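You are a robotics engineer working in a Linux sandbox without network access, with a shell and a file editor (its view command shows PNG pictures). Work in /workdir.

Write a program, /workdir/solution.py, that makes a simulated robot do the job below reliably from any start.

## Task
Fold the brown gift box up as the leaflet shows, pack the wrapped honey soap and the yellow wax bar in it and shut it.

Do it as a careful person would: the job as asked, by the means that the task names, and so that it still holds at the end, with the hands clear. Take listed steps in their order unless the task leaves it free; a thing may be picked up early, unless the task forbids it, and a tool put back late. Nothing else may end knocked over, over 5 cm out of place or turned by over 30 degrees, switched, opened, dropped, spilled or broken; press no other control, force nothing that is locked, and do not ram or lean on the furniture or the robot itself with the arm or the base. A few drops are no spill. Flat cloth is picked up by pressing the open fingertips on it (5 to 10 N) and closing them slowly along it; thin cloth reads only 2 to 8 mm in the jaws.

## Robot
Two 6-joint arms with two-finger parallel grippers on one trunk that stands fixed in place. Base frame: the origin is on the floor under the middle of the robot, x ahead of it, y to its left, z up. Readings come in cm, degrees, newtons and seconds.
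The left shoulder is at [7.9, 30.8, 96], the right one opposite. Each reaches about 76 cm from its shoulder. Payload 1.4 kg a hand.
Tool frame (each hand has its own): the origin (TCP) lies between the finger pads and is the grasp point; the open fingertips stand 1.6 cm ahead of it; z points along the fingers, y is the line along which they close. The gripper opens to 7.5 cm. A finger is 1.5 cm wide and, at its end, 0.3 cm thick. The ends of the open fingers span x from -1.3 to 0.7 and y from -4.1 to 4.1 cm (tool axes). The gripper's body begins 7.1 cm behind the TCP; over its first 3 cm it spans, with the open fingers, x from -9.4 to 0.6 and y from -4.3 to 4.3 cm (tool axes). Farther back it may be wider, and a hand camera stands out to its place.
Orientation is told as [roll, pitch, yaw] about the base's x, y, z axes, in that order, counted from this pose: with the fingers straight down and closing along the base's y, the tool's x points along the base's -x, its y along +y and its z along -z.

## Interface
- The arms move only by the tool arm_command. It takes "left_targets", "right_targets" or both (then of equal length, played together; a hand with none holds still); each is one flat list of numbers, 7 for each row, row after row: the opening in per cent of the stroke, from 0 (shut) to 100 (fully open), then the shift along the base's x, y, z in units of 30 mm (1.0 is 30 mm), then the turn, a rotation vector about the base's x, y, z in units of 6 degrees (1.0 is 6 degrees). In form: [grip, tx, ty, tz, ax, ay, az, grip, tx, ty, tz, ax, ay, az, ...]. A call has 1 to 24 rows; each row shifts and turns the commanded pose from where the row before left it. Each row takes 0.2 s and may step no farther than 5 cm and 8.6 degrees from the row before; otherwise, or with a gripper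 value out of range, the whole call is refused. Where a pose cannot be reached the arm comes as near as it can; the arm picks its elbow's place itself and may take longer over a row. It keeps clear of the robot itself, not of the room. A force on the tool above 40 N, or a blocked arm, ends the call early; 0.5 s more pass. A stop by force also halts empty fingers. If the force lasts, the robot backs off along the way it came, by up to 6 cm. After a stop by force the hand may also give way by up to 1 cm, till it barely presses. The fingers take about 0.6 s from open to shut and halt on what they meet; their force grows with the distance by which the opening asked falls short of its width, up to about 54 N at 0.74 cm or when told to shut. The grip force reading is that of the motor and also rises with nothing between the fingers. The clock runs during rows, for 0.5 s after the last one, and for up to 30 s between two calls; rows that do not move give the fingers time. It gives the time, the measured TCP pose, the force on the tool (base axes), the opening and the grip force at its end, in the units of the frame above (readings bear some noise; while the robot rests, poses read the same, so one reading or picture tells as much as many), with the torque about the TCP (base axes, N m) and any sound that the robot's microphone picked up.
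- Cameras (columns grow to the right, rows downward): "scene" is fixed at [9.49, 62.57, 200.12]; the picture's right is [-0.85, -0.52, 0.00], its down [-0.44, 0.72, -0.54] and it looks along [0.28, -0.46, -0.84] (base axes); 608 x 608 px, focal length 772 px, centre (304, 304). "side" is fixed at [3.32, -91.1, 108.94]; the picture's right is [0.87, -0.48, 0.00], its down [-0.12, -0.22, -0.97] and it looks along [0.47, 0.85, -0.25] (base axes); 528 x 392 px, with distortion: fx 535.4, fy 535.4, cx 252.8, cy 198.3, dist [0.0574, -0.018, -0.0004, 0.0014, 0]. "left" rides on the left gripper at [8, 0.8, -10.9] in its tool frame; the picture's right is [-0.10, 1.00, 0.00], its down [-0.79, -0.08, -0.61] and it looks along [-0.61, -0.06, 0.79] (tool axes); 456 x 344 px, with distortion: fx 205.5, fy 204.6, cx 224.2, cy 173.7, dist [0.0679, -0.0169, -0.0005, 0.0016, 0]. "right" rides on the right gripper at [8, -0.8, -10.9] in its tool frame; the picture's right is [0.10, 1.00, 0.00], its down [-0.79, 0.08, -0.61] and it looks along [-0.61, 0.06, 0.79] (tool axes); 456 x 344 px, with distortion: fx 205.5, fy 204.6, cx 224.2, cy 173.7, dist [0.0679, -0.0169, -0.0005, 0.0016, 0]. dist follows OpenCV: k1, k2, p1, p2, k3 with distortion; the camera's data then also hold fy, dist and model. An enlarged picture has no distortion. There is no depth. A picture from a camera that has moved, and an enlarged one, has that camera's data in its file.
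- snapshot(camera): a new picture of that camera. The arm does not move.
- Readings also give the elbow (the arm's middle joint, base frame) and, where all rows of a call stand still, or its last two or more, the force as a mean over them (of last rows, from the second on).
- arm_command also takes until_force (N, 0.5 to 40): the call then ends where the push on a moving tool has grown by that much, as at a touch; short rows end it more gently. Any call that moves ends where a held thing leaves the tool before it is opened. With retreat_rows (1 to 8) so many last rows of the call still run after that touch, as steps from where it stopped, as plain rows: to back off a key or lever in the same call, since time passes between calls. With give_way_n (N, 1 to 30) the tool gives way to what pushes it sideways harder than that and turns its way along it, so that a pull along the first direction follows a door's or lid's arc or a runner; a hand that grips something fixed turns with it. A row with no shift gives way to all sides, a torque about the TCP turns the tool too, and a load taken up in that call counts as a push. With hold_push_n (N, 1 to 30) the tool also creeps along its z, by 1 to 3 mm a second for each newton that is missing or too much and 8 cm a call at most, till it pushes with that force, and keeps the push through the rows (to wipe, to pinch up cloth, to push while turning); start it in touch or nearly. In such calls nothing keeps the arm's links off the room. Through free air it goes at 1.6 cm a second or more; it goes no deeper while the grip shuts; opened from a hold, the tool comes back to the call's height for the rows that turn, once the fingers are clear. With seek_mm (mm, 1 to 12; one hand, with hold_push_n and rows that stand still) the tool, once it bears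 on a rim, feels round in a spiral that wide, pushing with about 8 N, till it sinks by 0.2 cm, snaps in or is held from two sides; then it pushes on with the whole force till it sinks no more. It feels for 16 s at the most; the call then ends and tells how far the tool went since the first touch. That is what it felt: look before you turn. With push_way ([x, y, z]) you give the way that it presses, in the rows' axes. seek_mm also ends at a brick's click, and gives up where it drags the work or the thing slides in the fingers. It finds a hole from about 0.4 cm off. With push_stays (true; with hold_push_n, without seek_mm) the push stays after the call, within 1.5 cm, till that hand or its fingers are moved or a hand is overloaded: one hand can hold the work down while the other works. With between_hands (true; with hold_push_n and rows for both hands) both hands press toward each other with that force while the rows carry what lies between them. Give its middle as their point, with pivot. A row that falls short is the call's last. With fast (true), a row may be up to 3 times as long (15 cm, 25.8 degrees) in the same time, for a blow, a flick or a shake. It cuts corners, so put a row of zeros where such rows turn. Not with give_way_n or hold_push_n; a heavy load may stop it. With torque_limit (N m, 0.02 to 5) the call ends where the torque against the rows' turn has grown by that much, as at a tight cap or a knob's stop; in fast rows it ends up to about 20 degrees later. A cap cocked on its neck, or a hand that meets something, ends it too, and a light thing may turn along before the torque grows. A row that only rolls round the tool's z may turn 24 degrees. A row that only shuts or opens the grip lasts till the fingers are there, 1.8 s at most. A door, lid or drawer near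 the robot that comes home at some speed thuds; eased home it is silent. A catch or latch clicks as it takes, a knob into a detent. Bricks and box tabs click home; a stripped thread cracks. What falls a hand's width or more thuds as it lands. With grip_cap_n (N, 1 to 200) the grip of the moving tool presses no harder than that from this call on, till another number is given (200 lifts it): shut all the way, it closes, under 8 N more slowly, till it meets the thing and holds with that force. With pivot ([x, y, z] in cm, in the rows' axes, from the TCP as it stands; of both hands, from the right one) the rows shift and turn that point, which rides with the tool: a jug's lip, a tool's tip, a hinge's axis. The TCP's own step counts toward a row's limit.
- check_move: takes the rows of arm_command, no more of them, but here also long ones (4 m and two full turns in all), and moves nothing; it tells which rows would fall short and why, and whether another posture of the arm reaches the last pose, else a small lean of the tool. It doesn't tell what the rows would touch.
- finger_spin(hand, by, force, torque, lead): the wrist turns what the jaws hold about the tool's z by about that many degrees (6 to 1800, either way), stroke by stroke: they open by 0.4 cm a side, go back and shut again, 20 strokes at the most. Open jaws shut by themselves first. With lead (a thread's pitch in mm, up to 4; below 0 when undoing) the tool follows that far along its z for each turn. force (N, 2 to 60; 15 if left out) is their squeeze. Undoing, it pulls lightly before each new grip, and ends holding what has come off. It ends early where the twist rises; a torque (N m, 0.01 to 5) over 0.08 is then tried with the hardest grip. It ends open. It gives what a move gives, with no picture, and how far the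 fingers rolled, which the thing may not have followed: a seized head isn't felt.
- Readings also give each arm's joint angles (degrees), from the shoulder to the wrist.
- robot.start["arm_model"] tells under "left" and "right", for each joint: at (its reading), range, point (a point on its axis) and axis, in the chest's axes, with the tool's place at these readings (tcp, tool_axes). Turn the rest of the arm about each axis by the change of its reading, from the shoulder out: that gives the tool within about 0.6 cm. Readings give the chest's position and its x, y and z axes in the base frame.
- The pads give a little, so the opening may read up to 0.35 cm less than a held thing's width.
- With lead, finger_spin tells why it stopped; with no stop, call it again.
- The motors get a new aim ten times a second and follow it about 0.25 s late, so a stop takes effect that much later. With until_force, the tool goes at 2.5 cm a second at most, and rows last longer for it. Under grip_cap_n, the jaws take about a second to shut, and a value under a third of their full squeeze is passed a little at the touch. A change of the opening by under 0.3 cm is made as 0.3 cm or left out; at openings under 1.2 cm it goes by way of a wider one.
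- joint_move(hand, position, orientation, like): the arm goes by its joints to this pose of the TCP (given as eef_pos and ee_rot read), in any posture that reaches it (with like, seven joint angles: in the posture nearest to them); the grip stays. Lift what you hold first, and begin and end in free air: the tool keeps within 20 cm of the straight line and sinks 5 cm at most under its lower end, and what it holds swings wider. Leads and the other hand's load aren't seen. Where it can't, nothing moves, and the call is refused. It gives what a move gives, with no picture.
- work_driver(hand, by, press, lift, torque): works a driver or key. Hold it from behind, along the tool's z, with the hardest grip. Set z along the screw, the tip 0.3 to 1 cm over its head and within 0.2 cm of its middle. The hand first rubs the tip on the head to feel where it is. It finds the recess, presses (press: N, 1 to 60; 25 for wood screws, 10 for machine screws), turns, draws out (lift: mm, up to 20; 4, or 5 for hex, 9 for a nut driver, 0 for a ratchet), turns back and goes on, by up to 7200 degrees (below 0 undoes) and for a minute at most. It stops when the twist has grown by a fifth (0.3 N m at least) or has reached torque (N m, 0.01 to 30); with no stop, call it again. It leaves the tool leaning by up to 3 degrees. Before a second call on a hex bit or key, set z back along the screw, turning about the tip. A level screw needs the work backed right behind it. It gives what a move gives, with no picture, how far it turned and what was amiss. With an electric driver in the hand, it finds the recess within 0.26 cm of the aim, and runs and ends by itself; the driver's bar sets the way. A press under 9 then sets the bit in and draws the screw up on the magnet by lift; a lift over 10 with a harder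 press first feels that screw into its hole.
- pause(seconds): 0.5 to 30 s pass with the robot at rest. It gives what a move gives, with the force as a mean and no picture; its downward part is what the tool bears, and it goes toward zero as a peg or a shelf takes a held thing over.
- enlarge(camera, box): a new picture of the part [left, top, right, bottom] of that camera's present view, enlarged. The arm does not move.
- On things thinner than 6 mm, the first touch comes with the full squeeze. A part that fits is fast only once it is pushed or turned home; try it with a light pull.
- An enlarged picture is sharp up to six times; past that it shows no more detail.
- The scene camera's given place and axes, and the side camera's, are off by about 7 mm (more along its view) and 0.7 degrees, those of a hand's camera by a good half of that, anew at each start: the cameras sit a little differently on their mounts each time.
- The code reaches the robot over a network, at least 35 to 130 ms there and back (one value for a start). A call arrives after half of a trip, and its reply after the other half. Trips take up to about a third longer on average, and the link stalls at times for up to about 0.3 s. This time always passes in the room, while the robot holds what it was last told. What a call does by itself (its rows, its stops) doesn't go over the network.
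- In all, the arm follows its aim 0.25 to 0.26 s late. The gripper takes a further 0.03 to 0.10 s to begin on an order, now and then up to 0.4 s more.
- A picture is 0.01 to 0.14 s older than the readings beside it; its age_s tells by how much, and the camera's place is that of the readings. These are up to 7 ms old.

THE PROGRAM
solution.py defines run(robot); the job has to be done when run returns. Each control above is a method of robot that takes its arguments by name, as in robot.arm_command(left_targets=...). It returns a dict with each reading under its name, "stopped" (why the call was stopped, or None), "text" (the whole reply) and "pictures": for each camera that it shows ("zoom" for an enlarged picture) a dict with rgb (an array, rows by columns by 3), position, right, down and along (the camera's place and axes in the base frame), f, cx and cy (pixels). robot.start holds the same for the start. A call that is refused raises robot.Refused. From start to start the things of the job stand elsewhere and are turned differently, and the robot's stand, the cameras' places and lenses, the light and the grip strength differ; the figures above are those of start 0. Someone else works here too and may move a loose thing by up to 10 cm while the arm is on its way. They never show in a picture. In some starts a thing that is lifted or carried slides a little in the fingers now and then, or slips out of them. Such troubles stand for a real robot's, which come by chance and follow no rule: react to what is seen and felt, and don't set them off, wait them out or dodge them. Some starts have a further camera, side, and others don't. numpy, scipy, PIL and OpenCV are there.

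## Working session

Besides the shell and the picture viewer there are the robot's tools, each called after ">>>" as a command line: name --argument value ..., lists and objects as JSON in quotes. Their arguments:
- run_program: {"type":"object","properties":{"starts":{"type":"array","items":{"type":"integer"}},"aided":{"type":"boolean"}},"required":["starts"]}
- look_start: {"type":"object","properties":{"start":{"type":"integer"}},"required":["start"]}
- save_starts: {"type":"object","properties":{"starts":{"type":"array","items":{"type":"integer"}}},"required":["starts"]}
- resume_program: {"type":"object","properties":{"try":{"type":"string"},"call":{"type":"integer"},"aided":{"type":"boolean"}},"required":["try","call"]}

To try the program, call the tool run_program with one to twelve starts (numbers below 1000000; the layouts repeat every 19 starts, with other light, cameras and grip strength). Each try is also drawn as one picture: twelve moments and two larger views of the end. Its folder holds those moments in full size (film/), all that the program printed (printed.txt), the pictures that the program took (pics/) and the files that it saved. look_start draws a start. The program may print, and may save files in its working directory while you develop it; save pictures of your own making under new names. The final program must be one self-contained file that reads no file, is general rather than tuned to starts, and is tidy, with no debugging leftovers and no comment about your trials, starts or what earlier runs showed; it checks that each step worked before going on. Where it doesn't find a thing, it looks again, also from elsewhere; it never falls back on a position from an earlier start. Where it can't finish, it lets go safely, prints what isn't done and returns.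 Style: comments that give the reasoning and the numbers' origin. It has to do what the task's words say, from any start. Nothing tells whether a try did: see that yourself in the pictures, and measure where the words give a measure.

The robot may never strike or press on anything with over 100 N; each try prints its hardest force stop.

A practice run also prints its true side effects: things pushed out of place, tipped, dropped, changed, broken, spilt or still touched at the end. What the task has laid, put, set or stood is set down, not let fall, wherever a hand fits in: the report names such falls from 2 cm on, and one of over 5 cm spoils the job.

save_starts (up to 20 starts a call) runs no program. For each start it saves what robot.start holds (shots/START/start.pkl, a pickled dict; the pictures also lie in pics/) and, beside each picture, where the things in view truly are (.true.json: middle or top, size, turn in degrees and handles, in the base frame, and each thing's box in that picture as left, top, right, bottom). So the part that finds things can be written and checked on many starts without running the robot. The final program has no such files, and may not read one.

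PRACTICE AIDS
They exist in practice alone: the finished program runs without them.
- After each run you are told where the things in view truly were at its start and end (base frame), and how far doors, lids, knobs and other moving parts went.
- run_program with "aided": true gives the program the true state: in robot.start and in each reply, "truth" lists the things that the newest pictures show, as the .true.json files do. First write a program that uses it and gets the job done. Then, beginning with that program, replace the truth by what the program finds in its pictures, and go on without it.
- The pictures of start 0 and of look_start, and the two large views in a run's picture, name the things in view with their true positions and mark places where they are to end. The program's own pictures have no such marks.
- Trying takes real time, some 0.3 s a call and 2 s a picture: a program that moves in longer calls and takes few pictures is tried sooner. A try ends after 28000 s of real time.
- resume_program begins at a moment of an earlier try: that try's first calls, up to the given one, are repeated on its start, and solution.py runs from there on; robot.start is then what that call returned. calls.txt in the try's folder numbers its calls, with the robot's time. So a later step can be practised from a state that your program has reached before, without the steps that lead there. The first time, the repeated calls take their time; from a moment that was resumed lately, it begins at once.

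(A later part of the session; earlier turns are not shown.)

```bash
cd /workdir && cat fin/55_arrange.py fin/60_walls.py
```

```text
# ======================================================================================
# Arranging the table. The hands lean well only from their own sides, so the blank is
# folded in two places: first with its lid to one side, then turned with its lid far.
# ======================================================================================

FLAT_RIM = RIM_POINT[::4] * (1, 1, 0)
BASE_RIM = RIM_POINT[np.abs(RIM_POINT[:, 1]) < 5.6][::3] * (1, 1, 0)    # with both walls up
# Spots to press on: the middles of the larger panels.
PRESS_SPOTS = np.array([(u * s, v, CARD) for s in (1, -1) for u, v in (
    (5, -8.5), (5, 0), (5, 8.5), (4.5, 17), (4, 25), (11.3, -8.3), (11.3, 8.3), (10.8, 17.5),
    (12.5, 0), (19, 0))])
PACKING_LEANS = (33, 30, 36, 26)    # at which the hand fits between the front wall and the lid


def route(table, start, goal, rim, middle=ZERO):
    """Poses from start to goal that keep a rim off the leaflet, and what that way costs.
    The way may bulge to any side."""
    turn, a, b = wrap(yaw_of(goal) - yaw_of(start)), apply(start, middle), apply(goal, middle)
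    shares = np.linspace(0, 1, 2 + int(norm(b - a) / 1.2 + abs(turn) / 4))
    straight = np.array([shifted(about(a, Z, s * turn), s * (b - a)) @ start for s in shares])
    rims, bow = np.array([apply(m, rim) for m in straight]), sin(180 * shares)[:, None]

    def cost(bulge):
        room = table.room(rims + (bow * bulge)[:, None]).min(axis=1)
        inside = table.inside(a + shares[:, None] * (b - a) + bow * bulge)
        return (np.mean(np.maximum(1.5 - room, 0) ** 2) * 10 + np.mean(np.maximum(7 - inside, 0) ** 2)
                + 0.1 * norm(bulge))

    bulge = min(block((-5, -2.5, 0, 3), (-6, -3, 0, 3, 6), (0,)), key=cost)
    return [shifted(m, k * bulge) for m, k in zip(straight, bow)], cost(bulge)


def choose_places(table, box):
    """Where to fold the walls, and where to do the rest: the poses that suit the arms best,
    with the floor on the table and room behind the box."""
    def second_cost(x):
        room = table.room(block((x + 6,), (-12, -6, 0, 6, 12), (0,))).min()
        return abs(x - 38) + 2 * max(0, 11 - room) + 3 * max(0, 8 - table.inside(x * X))

    second = on_table(min(np.arange(35, 40.1, 0.5), key=second_cost), 0, -90)

    def first_cost(place):
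        return (0.3 * abs(place[0, 3] - 33) + max(0, 8 - table.inside(place[:3, 3]))
                + 0.04 * abs(wrap(yaw_of(place) - yaw_of(box)))
                + route(table, box, place, FLAT_RIM, CENTROID)[1]
                + route(table, place, second, BASE_RIM)[1])

    return min((on_table(x, 0, yaw) for x in (31.5, 33, 34.5) for yaw in (5, 175)), key=first_cost), second


def pointing(arm, place):
    """The shut fingertip at a place. The farther that is, the more the hand has to lean."""
    away = (place - arm.points[1]) * (1, 1, 0)
    bearing = np.degrees(np.arctan2(away[1], away[0]))
    lean = np.interp(norm(away), (25, 40, 50, 60, 68), (0, 8, 20, 34, 43))
    return tool_at(place, rot(Z, bearing) @ rot(Y, -lean) @ rot(Z, -0.55 * bearing) @ DOWN)


def drag(hands, tracks):
    """Press a fingertip of each given arm on something and move it along its track. The pads
    grip (friction 1) better than things do on the cloth (0.7)."""
    paths = {arm: [pointing(arm, place) for place in track] for arm, track in tracks.items()}

    def all_move(waypoints, step):
        first, *second = (waypoints(arm, path) for arm, path in paths.items())
        hands.move(next(iter(paths)), *first, beside=sum(second, []), step=step)

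    def pulling(arm, path):
        return [To(m, force=6 * (0.7 * way - Z)) for m, way in zip(path[1:], unit(np.diff(tracks[arm], axis=0)))]

    for arm in paths:
        arm.bias = np.zeros(6)
    all_move(lambda arm, path: [To(shifted(path[0], 7 * Z), 0, ZERO, TIP)], 3)
    all_move(lambda arm, path: [shifted(path[0], Z)], 2)
    all_move(lambda arm, path: [path[0], To(force=-6 * Z)], 0.4)
    all_move(pulling, 3)
    # Lift from where the fingers are, not from where they were aimed, or they drag on.
    all_move(lambda arm, path: [To(hands.where(arm), force=-6 * Z), To(force=ZERO),
                                shifted(hands.where(arm), Z), shifted(hands.where(arm), 9 * Z)], 3)


def plan_stroke(job, way):
    """Two fingertip tracks, far apart, that carry the blank along as much of a way as can be."""
    hands, table = job.hands, job.table
    tracks = np.stack([apply(m, PRESS_SPOTS) for m in way], axis=1)
    # The fingers creep over the card by up to a third of their way, and must not leave it.
    crept = np.stack([apply(inverse(m), apply(m, PRESS_SPOTS) * 4 / 3 - tracks[:, 0] / 3) for m in way], axis=1)
    usable = on_blank(crept) & (table.inside(tracks) > 2.5) & (table.room(tracks) > 11) & (tracks[..., 0] > 26)
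    left, right = (usable & (norm(tracks[..., :2] - arm.points[1, :2]) < 58)
                   & (arm.side * tracks[..., 1] > -9) for arm in hands.arms)
    apart = tracks[:, None, :, 1] - tracks[None, :, :, 1]
    counts = np.cumprod(left[:, None] & right[None] & (apart > 19), axis=2)[..., :14].sum(axis=2)
    merit = counts + 0.2 * np.minimum(norm(tracks[:, None, 0] - tracks[None, :, 0]), 32)
    for best in np.argsort(-merit, axis=None)[:25]:
        pair = np.unravel_index(best, merit.shape)
        count = counts[pair]
        stroke = {arm: tracks[i, :count] for arm, i in zip(hands.arms, pair)}
        if count > 1 and all(arm.reaches([pointing(arm, p) for p in track[::-3]] + [pointing(arm, track[0])])
                             for arm, track in stroke.items()):
            return stroke, way[count - 1]
    raise Trouble("the hands find no hold on the blank")


def place_blank(job, goal, leeway=1):
    hands, eyes = job.hands, job.eyes
    for leeway in leeway + np.maximum(np.arange(12) - 5, 0) / 5:     # less strict after many strokes
        miss = difference(goal, eyes.box)
        if norm(miss[:3]) < 1.2 * leeway and abs(miss[5]) < 4 * leeway:
            return
        stroke, end = plan_stroke(job, route(job.table, eyes.box, goal, FLAT_RIM, CENTROID)[0])
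        log("stroke", *[t[i][:2] for t in stroke.values() for i in (0, -1)], "to", end[:2, 3], yaw_of(end))  #DEV
        drag(hands, stroke)
        eyes.expect(end)
        eyes.look(moved=3)
    raise Trouble("the blank does not follow the fingers")


def grasp_on(bar, flip, lean):
    """The hand's pose in a bar's frame: across its width, the fingertips 0.75 over its bottom."""
    return tool_at((0.75 - bar.size[2] / 2) * Z, rot(Z, flip) @ rot(Y, -lean) @ DOWN)


def nearer_arm(hands, bar):
    return hands.left if bar.pose[1, 3] > 0 else hands.right


def footprint(bar, place):
    """The first two coordinates of the bar's four corners."""
    return apply(place, block((-1, 1), (-1, 1), (0,)) * bar.size / 2)[:, :2]


def in_box(job, bar):
    middle = apply(inverse(job.eyes.box), bar.pose[:3, 3])
    return bool(job.locked) and (np.abs(middle[:2]) < (SIDE, WALL)).all()


def plan_grasp(job, bar, leans, onward):
    """A grasp that is in reach, as are the poses to which onward(grasp) carries the bar."""
    arm = nearer_arm(job.hands, bar)
    for flip in sorted((0, 180), key=lambda flip: abs(wrap(yaw_of(bar.pose) + flip))):
        for lean in leans if abs(wrap(yaw_of(bar.pose) + flip)) < 100 else ():
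            grasp = grasp_on(bar, flip, lean)
            poses = [m @ grasp for m in [shifted(bar.pose, 7 * Z), bar.pose] + onward(grasp)]
            body = np.array([apply(m, hand_parts(OPEN)[2]) for m in poses[:2]])
            if job.table.room(body).min() > -2 and job.hands.can_follow(arm, poses):
                return grasp
    return None


def peer_into_box(job, arm):
    """Pictures, among them one of the box's whole floor. For that the hand has to be turned,
    which it does beside the box, where its fins clear the lid."""
    x, y = job.eyes.box[0, 3] - 4.5, arm.side * job.eyes.box[1, 3]
    beside = hand_pose(arm, x, y + 27, 15, 8, 10, 85)
    job.hands.travel(arm, To(beside, OPEN), hand_pose(arm, x, y + 9, 12, 8, 10, 85))
    job.eyes.glance()
    job.hands.travel(arm, beside)
    park(job.hands, arm)
    return job.eyes.pictures


def look_for(job, bar, within=15):
    """Find a bar from where the hands are, else from a few other places at their own sides."""
    hands, eyes = job.hands, job.eyes
    arm = nearer_arm(hands, bar) if bar.pose is not None else hands.left
    if bar.find([eyes.shoot(arm.name)], eyes.shape, within):
        return
    park(hands, *hands.arms)
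    pictures = [eyes.shoot("scene", np.array([45, 0, TABLE]), 60)]
    for arm in (arm, hands.other(arm)):
        for place in SIDE_VIEWS:
            if bar.find(pictures, eyes.shape):
                return park(hands, *hands.arms)
            hands.travel(arm, hand_pose(arm, *place))
            pictures.append(eyes.shoot(arm.name))
        park(hands, arm)
        if job.locked:
            pictures += peer_into_box(job, arm)
    if not bar.find(pictures, eyes.shape):
        raise Trouble(f"the {bar.name} was not found")


def pick_up(job, bar, leans, onward, gap=OPEN):
    """Grip a bar where it lies. Returns the arm and the grasp, or None if none is in reach."""
    hands = job.hands
    for _ in range(4):
        arm, before = nearer_arm(hands, bar), bar.pose
        grasp = plan_grasp(job, bar, leans, onward)
        if grasp is None:
            return None
        # Someone may move the bar meanwhile, so look again from right above it. In the box
        # it can't be seen well from there, but it can't have gone far either.
        hover = shifted(bar.pose @ grasp, 7 * Z)
        arch = min(8, norm(difference(hover, arm.aim.pose)[:2]) / 2)
        hands.travel(arm, To(blend(arm.aim.pose, shifted(hover, arch * Z), 0.7), gap, ZERO, TIP), hover)
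        if not in_box(job, bar):
            look_for(job, bar)
        if bar.pose[:3, 0] @ before[:3, 0] < 0:
            bar.pose = bar.pose @ pose(rot(Z, 180))
        miss = difference(shifted(bar.pose @ grasp, 7 * Z), arm.aim.pose)
        if norm(miss[:3]) > 1.5 or norm(miss[3:]) > 12:
            continue
        hands.move(arm, shifted(bar.pose @ grasp, 2.5 * Z), step=1.5)
        hands.settle(arm)
        hands.move(arm, bar.pose @ grasp, step=0.8)
        hands.settle(arm)
        if abs(hands.grip(arm, 0, 20) - bar.size[1]) < 0.6:
            arm.trail = [arm.aim.pose]
            return arm, grasp
        let_loose(hands, arm, gap)
        if in_box(job, bar):
            break
        look_for(job, bar)
    raise Trouble(f"the {bar.name} could not be gripped")


def carry(job, arm, bar, grasp, places, step):
    """Take the bar in the jaws through these places."""
    for place in places:
        job.hands.move(arm, place @ grasp, step=step)
        if job.hands.gap(arm) < bar.size[1] - 0.6:
            raise Trouble(f"the {bar.name} slipped out")
        arm.trail.append(arm.aim.pose)
        bar.pose = place
    job.hands.settle(arm)


def let_loose(hands, arm, gap):
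    arm.trail = []
    hands.grip(arm, min(gap, OPEN))
    hands.travel(arm, shifted(arm.aim.pose, 7 * Z), step=1.5)


def in_the_way(job, bar):
    """Does the bar lie where the card or the hands will come low over the table?"""
    zone = block(np.arange(22, 56), np.arange(-33, 34), (TABLE,))
    return bar.distance(zone).min() < 1 or bar.distance(job.swept).min() < 2.5


def spare_places(job, bar):
    """Places at the bar's side of the table that are out of the way, the handiest first."""
    side, trial = nearer_arm(job.hands, bar).side, copy(bar)
    others = np.array([b.pose[:3, 3] for b in job.bars if b is not bar])
    spots = block(np.arange(30, 58, 2), side * np.arange(24, 50, 1.5), (TABLE,))
    for spot in sorted(spots, key=lambda spot: norm(spot - (40, side * 39, TABLE))):
        trial.pose = bar.lying(*spot[:2], 0)
        if (job.table.inside(spot) > 5 and job.table.room(spot) > 13 and norm(others - spot).min() > 12
                and not in_the_way(job, trial)):
            yield trial.pose


def draw_aside(job, bar):
    """Where a bar can't be gripped, draw it toward the hand's side with a fingertip on its top."""
    arm, top = nearer_arm(job.hands, bar), apply(bar.pose, bar.size * Z / 2)
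    pull = unit((np.array([42, 32 * arm.side, 0]) - top) * (1, 1, 0))
    drag(job.hands, {arm: top + np.arange(0, 10, 1.2)[:, None] * pull})
    bar.pose = shifted(bar.pose, 8 * pull)
    look_for(job, bar)
    park(job.hands, arm)


def set_aside(job, bar):
    """Carry a bar, a centimetre over the table, to where it is out of the way and lies straight."""
    hands = job.hands
    place = next(spare_places(job, bar), None)
    if place is None:
        raise Trouble(f"there is no room for the {bar.name}")

    def onward(grasp):
        goal = place @ pose(rot(Z, 0 if grasp[1, 1] > 0 else 180))
        return [shifted(blend(bar.pose, goal, share), Z) for share in np.linspace(0, 1, 5)] + [goal]

    held = pick_up(job, bar, (12, 0, 24, 32), onward)
    if not held:
        return draw_aside(job, bar)
    arm, grasp = held
    *over, goal = onward(grasp)
    carry(job, arm, bar, grasp, over, 2)
    carry(job, arm, bar, grasp, [goal], 0.4)
    let_loose(hands, arm, bar.size[1] + 1.6)
    look_for(job, bar)
    park(hands, arm)


def arrange(job):
    """Find everything, set the bars aside and bring the blank to its first place."""
    hands, eyes = job.hands, job.eyes
    eyes.floor = []
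    pictures = survey(hands, eyes, moved=30)
    job.table = Table(pictures, eyes.shape)
    eyes.ignore_floor(job.table.near_edge)
    job.bars = both_bars(job.table)
    for bar in job.bars:
        if not bar.find(pictures, eyes.shape):
            look_for(job, bar)
    first, job.place = choose_places(job.table, eyes.box)
    job.first_place = first
    log("places", first[:2, 3], yaw_of(first), job.place[:2, 3])  #DEV
    job.swept = np.concatenate(
        [apply(m, FLAT_RIM) for m in route(job.table, eyes.box, first, FLAT_RIM, CENTROID)[0]]
        + [apply(m, BASE_RIM) for m in route(job.table, first, job.place, BASE_RIM)[0]])
    for bar in job.bars:
        for _ in range(4):
            if not in_the_way(job, bar) and plan_grasp(job, bar, PACKING_LEANS, lambda grasp: []) is not None:
                break
            set_aside(job, bar)
    eyes.look(moved=1)
    place_blank(job, first)
    # The fine work is done here, so this is where the arms should be known best.
    survey(hands, eyes, moved=0.3)
    place_blank(job, first)
    eyes.begin_folding()


# ======================================================================================
# The front and back walls. A crease springs back to about 0.6 of the angle at which it
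# was held for some 20 s, so every panel that is to stand by itself is folded well over.
# ======================================================================================

class Crease:
    """A frame on the table at a crease: e points out over the flap, w up, and t along the
    crease, away from the robot. The fingers close across the crease."""

    def __init__(self, box, origin, out):
        self.origin, self.e = apply(box, (*origin, 0)), box[:3, :3] @ (*out, 0)
        along = np.cross(Z, self.e)
        self.t = along * np.sign(along[0])
        self.sense = np.sign(np.cross(self.t, self.e)[2])

    def pad(self, gap):
        """The end of the outer finger's pad; with a negative gap, of the inner finger's."""
        return TIP + self.sense * gap / 2 * Y

    def pose(self, e, w, lean, t=0, gap=0, back=0, swing=0):
        """That pad at a place. The hand leans outward and back, and swings toward the robot."""
        rotation = (rot(Z, swing * self.sense) @ axes(-sin(lean) * self.e - cos(lean) * Z, -self.t)
                    @ rot(Y, -back))
        return tool_at(self.origin + e * self.e + w * Z + t * self.t, rotation, self.pad(gap))

    def arc(self, angle, radius, lean, t=0):
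        return self.pose(*polar((0, CARD / 2), angle, radius), lean, t)

    def inward(self, angle):
        """The way in which a flap at this angle is pushed to fold it further."""
        return cos(angle) * Z - sin(angle) * self.e

    def pushing(self, angle, radius, lean, moment, t=0):
        """The fingertip on a flap's outer face, bearing a moment (N cm) of its crease."""
        inward, force = self.inward(angle), moment / radius
        # The fingers give 0.03 cm per N, and a leaning finger touches with its flank.
        clear = CARD / 2 + 0.3 * abs(cos(angle - 90 + lean)) - 0.03 * force
        return To(shifted(self.arc(angle, radius, lean, t), -clear * inward), 0, force * inward, TIP)


def back_crease(job):
    return Crease(job.eyes.box, (0, WALL), (0, 1))


def front_crease(job):
    return Crease(job.eyes.box, (0, -WALL), (0, -1))


def lid_and_front_arms(job):
    """While the lid points to one side: the arm on that side, and the other."""
    return job.hands.arms[::1 if job.eyes.box[1, 1] > 0 else -1]


def hold_down(hands, arm, at_height, force):
    """Set the shut fingertip on the card, slowly enough not to strike it, and press."""
    hands.travel(arm, To(at_height(8), 0, ZERO, TIP), at_height(1.2), step=2.5)
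    hands.move(arm, at_height(CARD + 0.1), To(force=-6 * Z), step=0.4)
    hands.move(arm, To(force=-force * Z))


def let_go(hands, arm):
    """Ease off where the fingers are, which may be a little off where they were aimed."""
    arm.bias = np.zeros(6)
    hands.move(arm, To(hands.where(arm), force=arm.aim.force * (0, 0, 0.5)), To(force=ZERO))


def hold_and_ease_off(hands, arm, crease, moment, t=0):
    """Keep a wall folded over till its crease has set, then follow it as it springs back."""
    hands.wait(25)
    arm.bias = np.zeros(6)
    hands.move(arm, *[crease.pushing(angle, 5, 52, moment * max(0, angle - 81) / 59, t)
                      for angle in np.linspace(140, 63, 6)], step=0.8)


def bend_tuck(job, tilt):
    """Flat card offers no hold from below. So one finger presses on the lid while the other
    squeezes the tuck's edge, and the hand tilts; that leaves room for a finger under it."""
    hands, arm = job.hands, lid_and_front_arms(job)[0]
    crease = Crease(job.eyes.box, (0, TUCK), (0, 1))

    def at(w, lean, gap=OPEN):
        return crease.pose(TUCK_END - TUCK + 0.4 - OPEN, w, lean, gap=-gap)

    # A lean of 3 degrees sets the outer finger on the cloth, one card lower than the inner.
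    hands.travel(arm, To(at(7, 3), OPEN, ZERO, crease.pad(-OPEN)), at(1, 3), step=2.5)
    hands.settle(arm)
    hands.move(arm, at(CARD, 3), To(force=-6 * Z), step=0.4)
    hands.move(arm, To(force=-18 * Z))
    hands.move(arm, *[To(gap=gap) for gap in (7.1, 6.7, 6.3, 5.5, 0, 0, 0)], grip_cap_n=14)
    gap = hands.gap(arm)
    log("tuck gap", gap)  #DEV
    hands.move(arm, To(at(CARD, -tilt, gap + 0.4), point=crease.pad(-gap)), turn=4)
    hands.move(arm, To(gap=OPEN, force=-6 * Z), To(force=ZERO), To(), grip_cap_n=200)
    hands.move(arm, at(1, -tilt), at(6, -tilt), step=2)
    hands.travel(arm, crease.pose(13, 9, 35))
    job.eyes.look(folds={"tuck": (0, 40)})


def fold_back_wall(job):
    """Lift back wall, lid and tuck as one, and fold the wall over while the floor is held."""
    hands, eyes = job.hands, job.eyes
    if eyes.angle("back") < 10:
        place_blank(job, job.first_place, leeway=2)
    arm, holder = lid_and_front_arms(job)
    for tilt in (22, 30, 30, 30, 30):
        if eyes.angle("tuck") + eyes.angle("lid") + 4 * eyes.angle("back") < 12:
            bend_tuck(job, tilt)
    crease, length = back_crease(job), TUCK_END - WALL
    # A leaning finger that presses much harder than this digs into the card.
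    hold_down(hands, holder, lambda w: crease.pose(-9.2, w, -54), 14)
    # The finger hovers: sliding on the cloth, it would stick and jump.
    hands.travel(arm, To(crease.pose(length + 1.2, 5, 45), 0, ZERO, TIP), crease.pose(length + 1.2, 1.3, 45))
    hands.move(arm, crease.pose(length + 1.2, 0.5, 45), step=0.4)
    hands.settle(arm, 2)
    hands.move(arm, crease.pose(length - 0.3, 0.5, 45),
               To(crease.pose(length - 1.3, 0.65, 45), force=-1.5 * crease.e), step=0.4)
    hands.move(arm, *[To(crease.arc(angle, radius, lean), force=1.3 * crease.inward(angle))
                      for angle, radius, lean in ((8, 20.5, 55), (20, 19.8, 62), (35, 19.5, 62),
                                                  (50, 19.5, 62), (65, 19.5, 62), (80, 19, 62))], step=1.2)
    eyes.expect_angles({"back": 70, "lid": 12})
    if eyes.glance(folds={"back": (0, 100)}) and eyes.angle("back") < 50:
        raise Trouble("the finger did not get under the lid")
    # Down to the wall itself, so that only its own crease bends.
    hands.move(arm, *[crease.pushing(78, radius, 62, 22) for radius in (15, 10, 7, 5)], step=1)
    hands.push_along(arm, [crease.pushing(angle, 5, lean, moment) for angle, lean, moment in (
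        (85, 60, 22), (95, 60, 22), (107, 55, 22), (118, 50, 22), (128, 45, 22), (135, 40, 22),
        (139, 40, 26), (142, 40, 32), (144, 40, 37), (145, 40, 39))])
    peek(job, "b140")  #DEV
    hold_and_ease_off(hands, arm, crease, 22)
    hands.move(arm, To(crease.pose(9, 9, 50), force=ZERO), crease.pose(16, 12, 40))
    let_go(hands, holder)
    hands.move(holder, crease.pose(-10.4, 3, -54), crease.pose(-20, 8, -45))
    park(hands, arm, holder)
    eyes.expect_angles({"back": 82, "lid": 0})
    eyes.look(folds={"back": (0, 110)})


def fold_front_wall(job):
    """Tip the box back by its lid, put a finger under the front wall, and fold that over."""
    hands, eyes = job.hands, job.eyes
    holder, arm = lid_and_front_arms(job)
    back, front, t = back_crease(job), front_crease(job), -1.8
    # The spot on the tuck's inner face, 2 cm under its edge.
    spot = apply(panel_frames(eyes.shape)[INDEX["tuck"]], (0, TUCK_END - 2, CARD + 0.15)) - back.origin
    angle, radius = np.degrees(np.arctan2(spot[2], spot @ back.e)), norm(spot)
    # The crease gives way down to about 75 degrees before the floor leaves the table.
    tipping = 13 + max(0, eyes.angle("back") - 75)
    e, w = polar((0, 0), angle + 12, radius)
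    hands.travel(holder, To(back.pose(e + 12, 26, 25), 0, ZERO, TIP), back.pose(e, 26, 20), back.pose(e, w, 20))
    hands.move(holder, back.arc(angle, radius, 20), back.arc(angle - tipping, radius, 20), step=0.5)
    hands.travel(arm, To(front.pose(10, 6, 50, t), 0, ZERO, TIP))
    eyes.expect_angles({"floor": 8, "back": 70})
    if eyes.glance(folds={"floor": (0, 25), "back": (45, 95)}) and eyes.angle("floor") < 4.5:
        raise Trouble("the box did not tip")
    front = front_crease(job)
    hands.move(arm, front.pose(8.5, 3, 50, t), front.pose(8, 0.9, 50, t), step=1.5)
    hands.move(arm, front.pose(5, 0.9, 50, t), step=0.6)
    hands.move(holder, back.arc(angle + 2, radius, 20), step=0.6)
    hands.move(holder, back.pose(-2, 17, 15, 2.2))
    # The two fingers keep 4 cm apart along the crease, to pass each other.
    back = back_crease(job)
    hold_down(hands, holder, lambda w: back.pose(0.3 * w - 4.8, w, 18, 2.2), 20)
    hands.push_along(arm, [front.pushing(angle, 5, 52, moment, t) for angle, moment in (
        (20, 24), (35, 18), (50, 18), (65, 18), (80, 18), (95, 18), (110, 18), (125, 18), (132, 18),
        (136, 19), (139, 20), (141, 24))])
    peek(job, "f140")  #DEV
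    hold_and_ease_off(hands, arm, front, 17, t)
    hands.move(arm, To(front.pose(7, 8, 45), force=ZERO))
    let_go(hands, holder)
    hands.move(holder, back.pose(-4, 8, 15, 2.2), back.pose(-6, 14, 10))
    park(hands, arm)
    eyes.expect_angles({"floor": 0, "front": 82})
    eyes.look(folds={"front": (0, 110), "back": (45, 110)})


def slide_box(job, arm, grasp):
    """With the front wall in the jaws, slide the box to its second place."""
    way = route(job.table, job.eyes.box, job.place, BASE_RIM)[0]
    job.hands.move(arm, *[shifted(m @ grasp, 0.3 * Z) for m in way], step=1.5, turn=5)
    job.hands.settle(arm, 2)
    job.eyes.expect(job.place)


def pinch(hands, arm, force):
    """Shut the jaws on one layer of card."""
    if not 0.05 < hands.grip(arm, 0, force) < 0.6:
        raise Trouble("the fingers missed the card")


def turn_box(job):
    """Only the hand on the lid's side has enough turn left in its wrist for this."""
    hands, eyes, arm = job.hands, job.eyes, lid_and_front_arms(job)[0]
    if abs(wrap(yaw_of(eyes.box) - yaw_of(job.place))) < 25:
        return put_back(job)
    over = front_crease(job).pose(3.5 * cos(eyes.angle("front")), 3.5, 0, 3)
    hands.travel(arm, To(shifted(over, 6.5 * Z), 4, ZERO, TIP), over, step=1.5)
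    pinch(hands, arm, 20)
    slide_box(job, arm, inverse(eyes.box) @ over)
    hands.grip(arm, 4)
    hands.travel(arm, shifted(arm.aim.pose, 9 * Z))
    park(hands, arm)
    eyes.look(moved=2, folds={"front": (55, 110), "back": (45, 110)})
```

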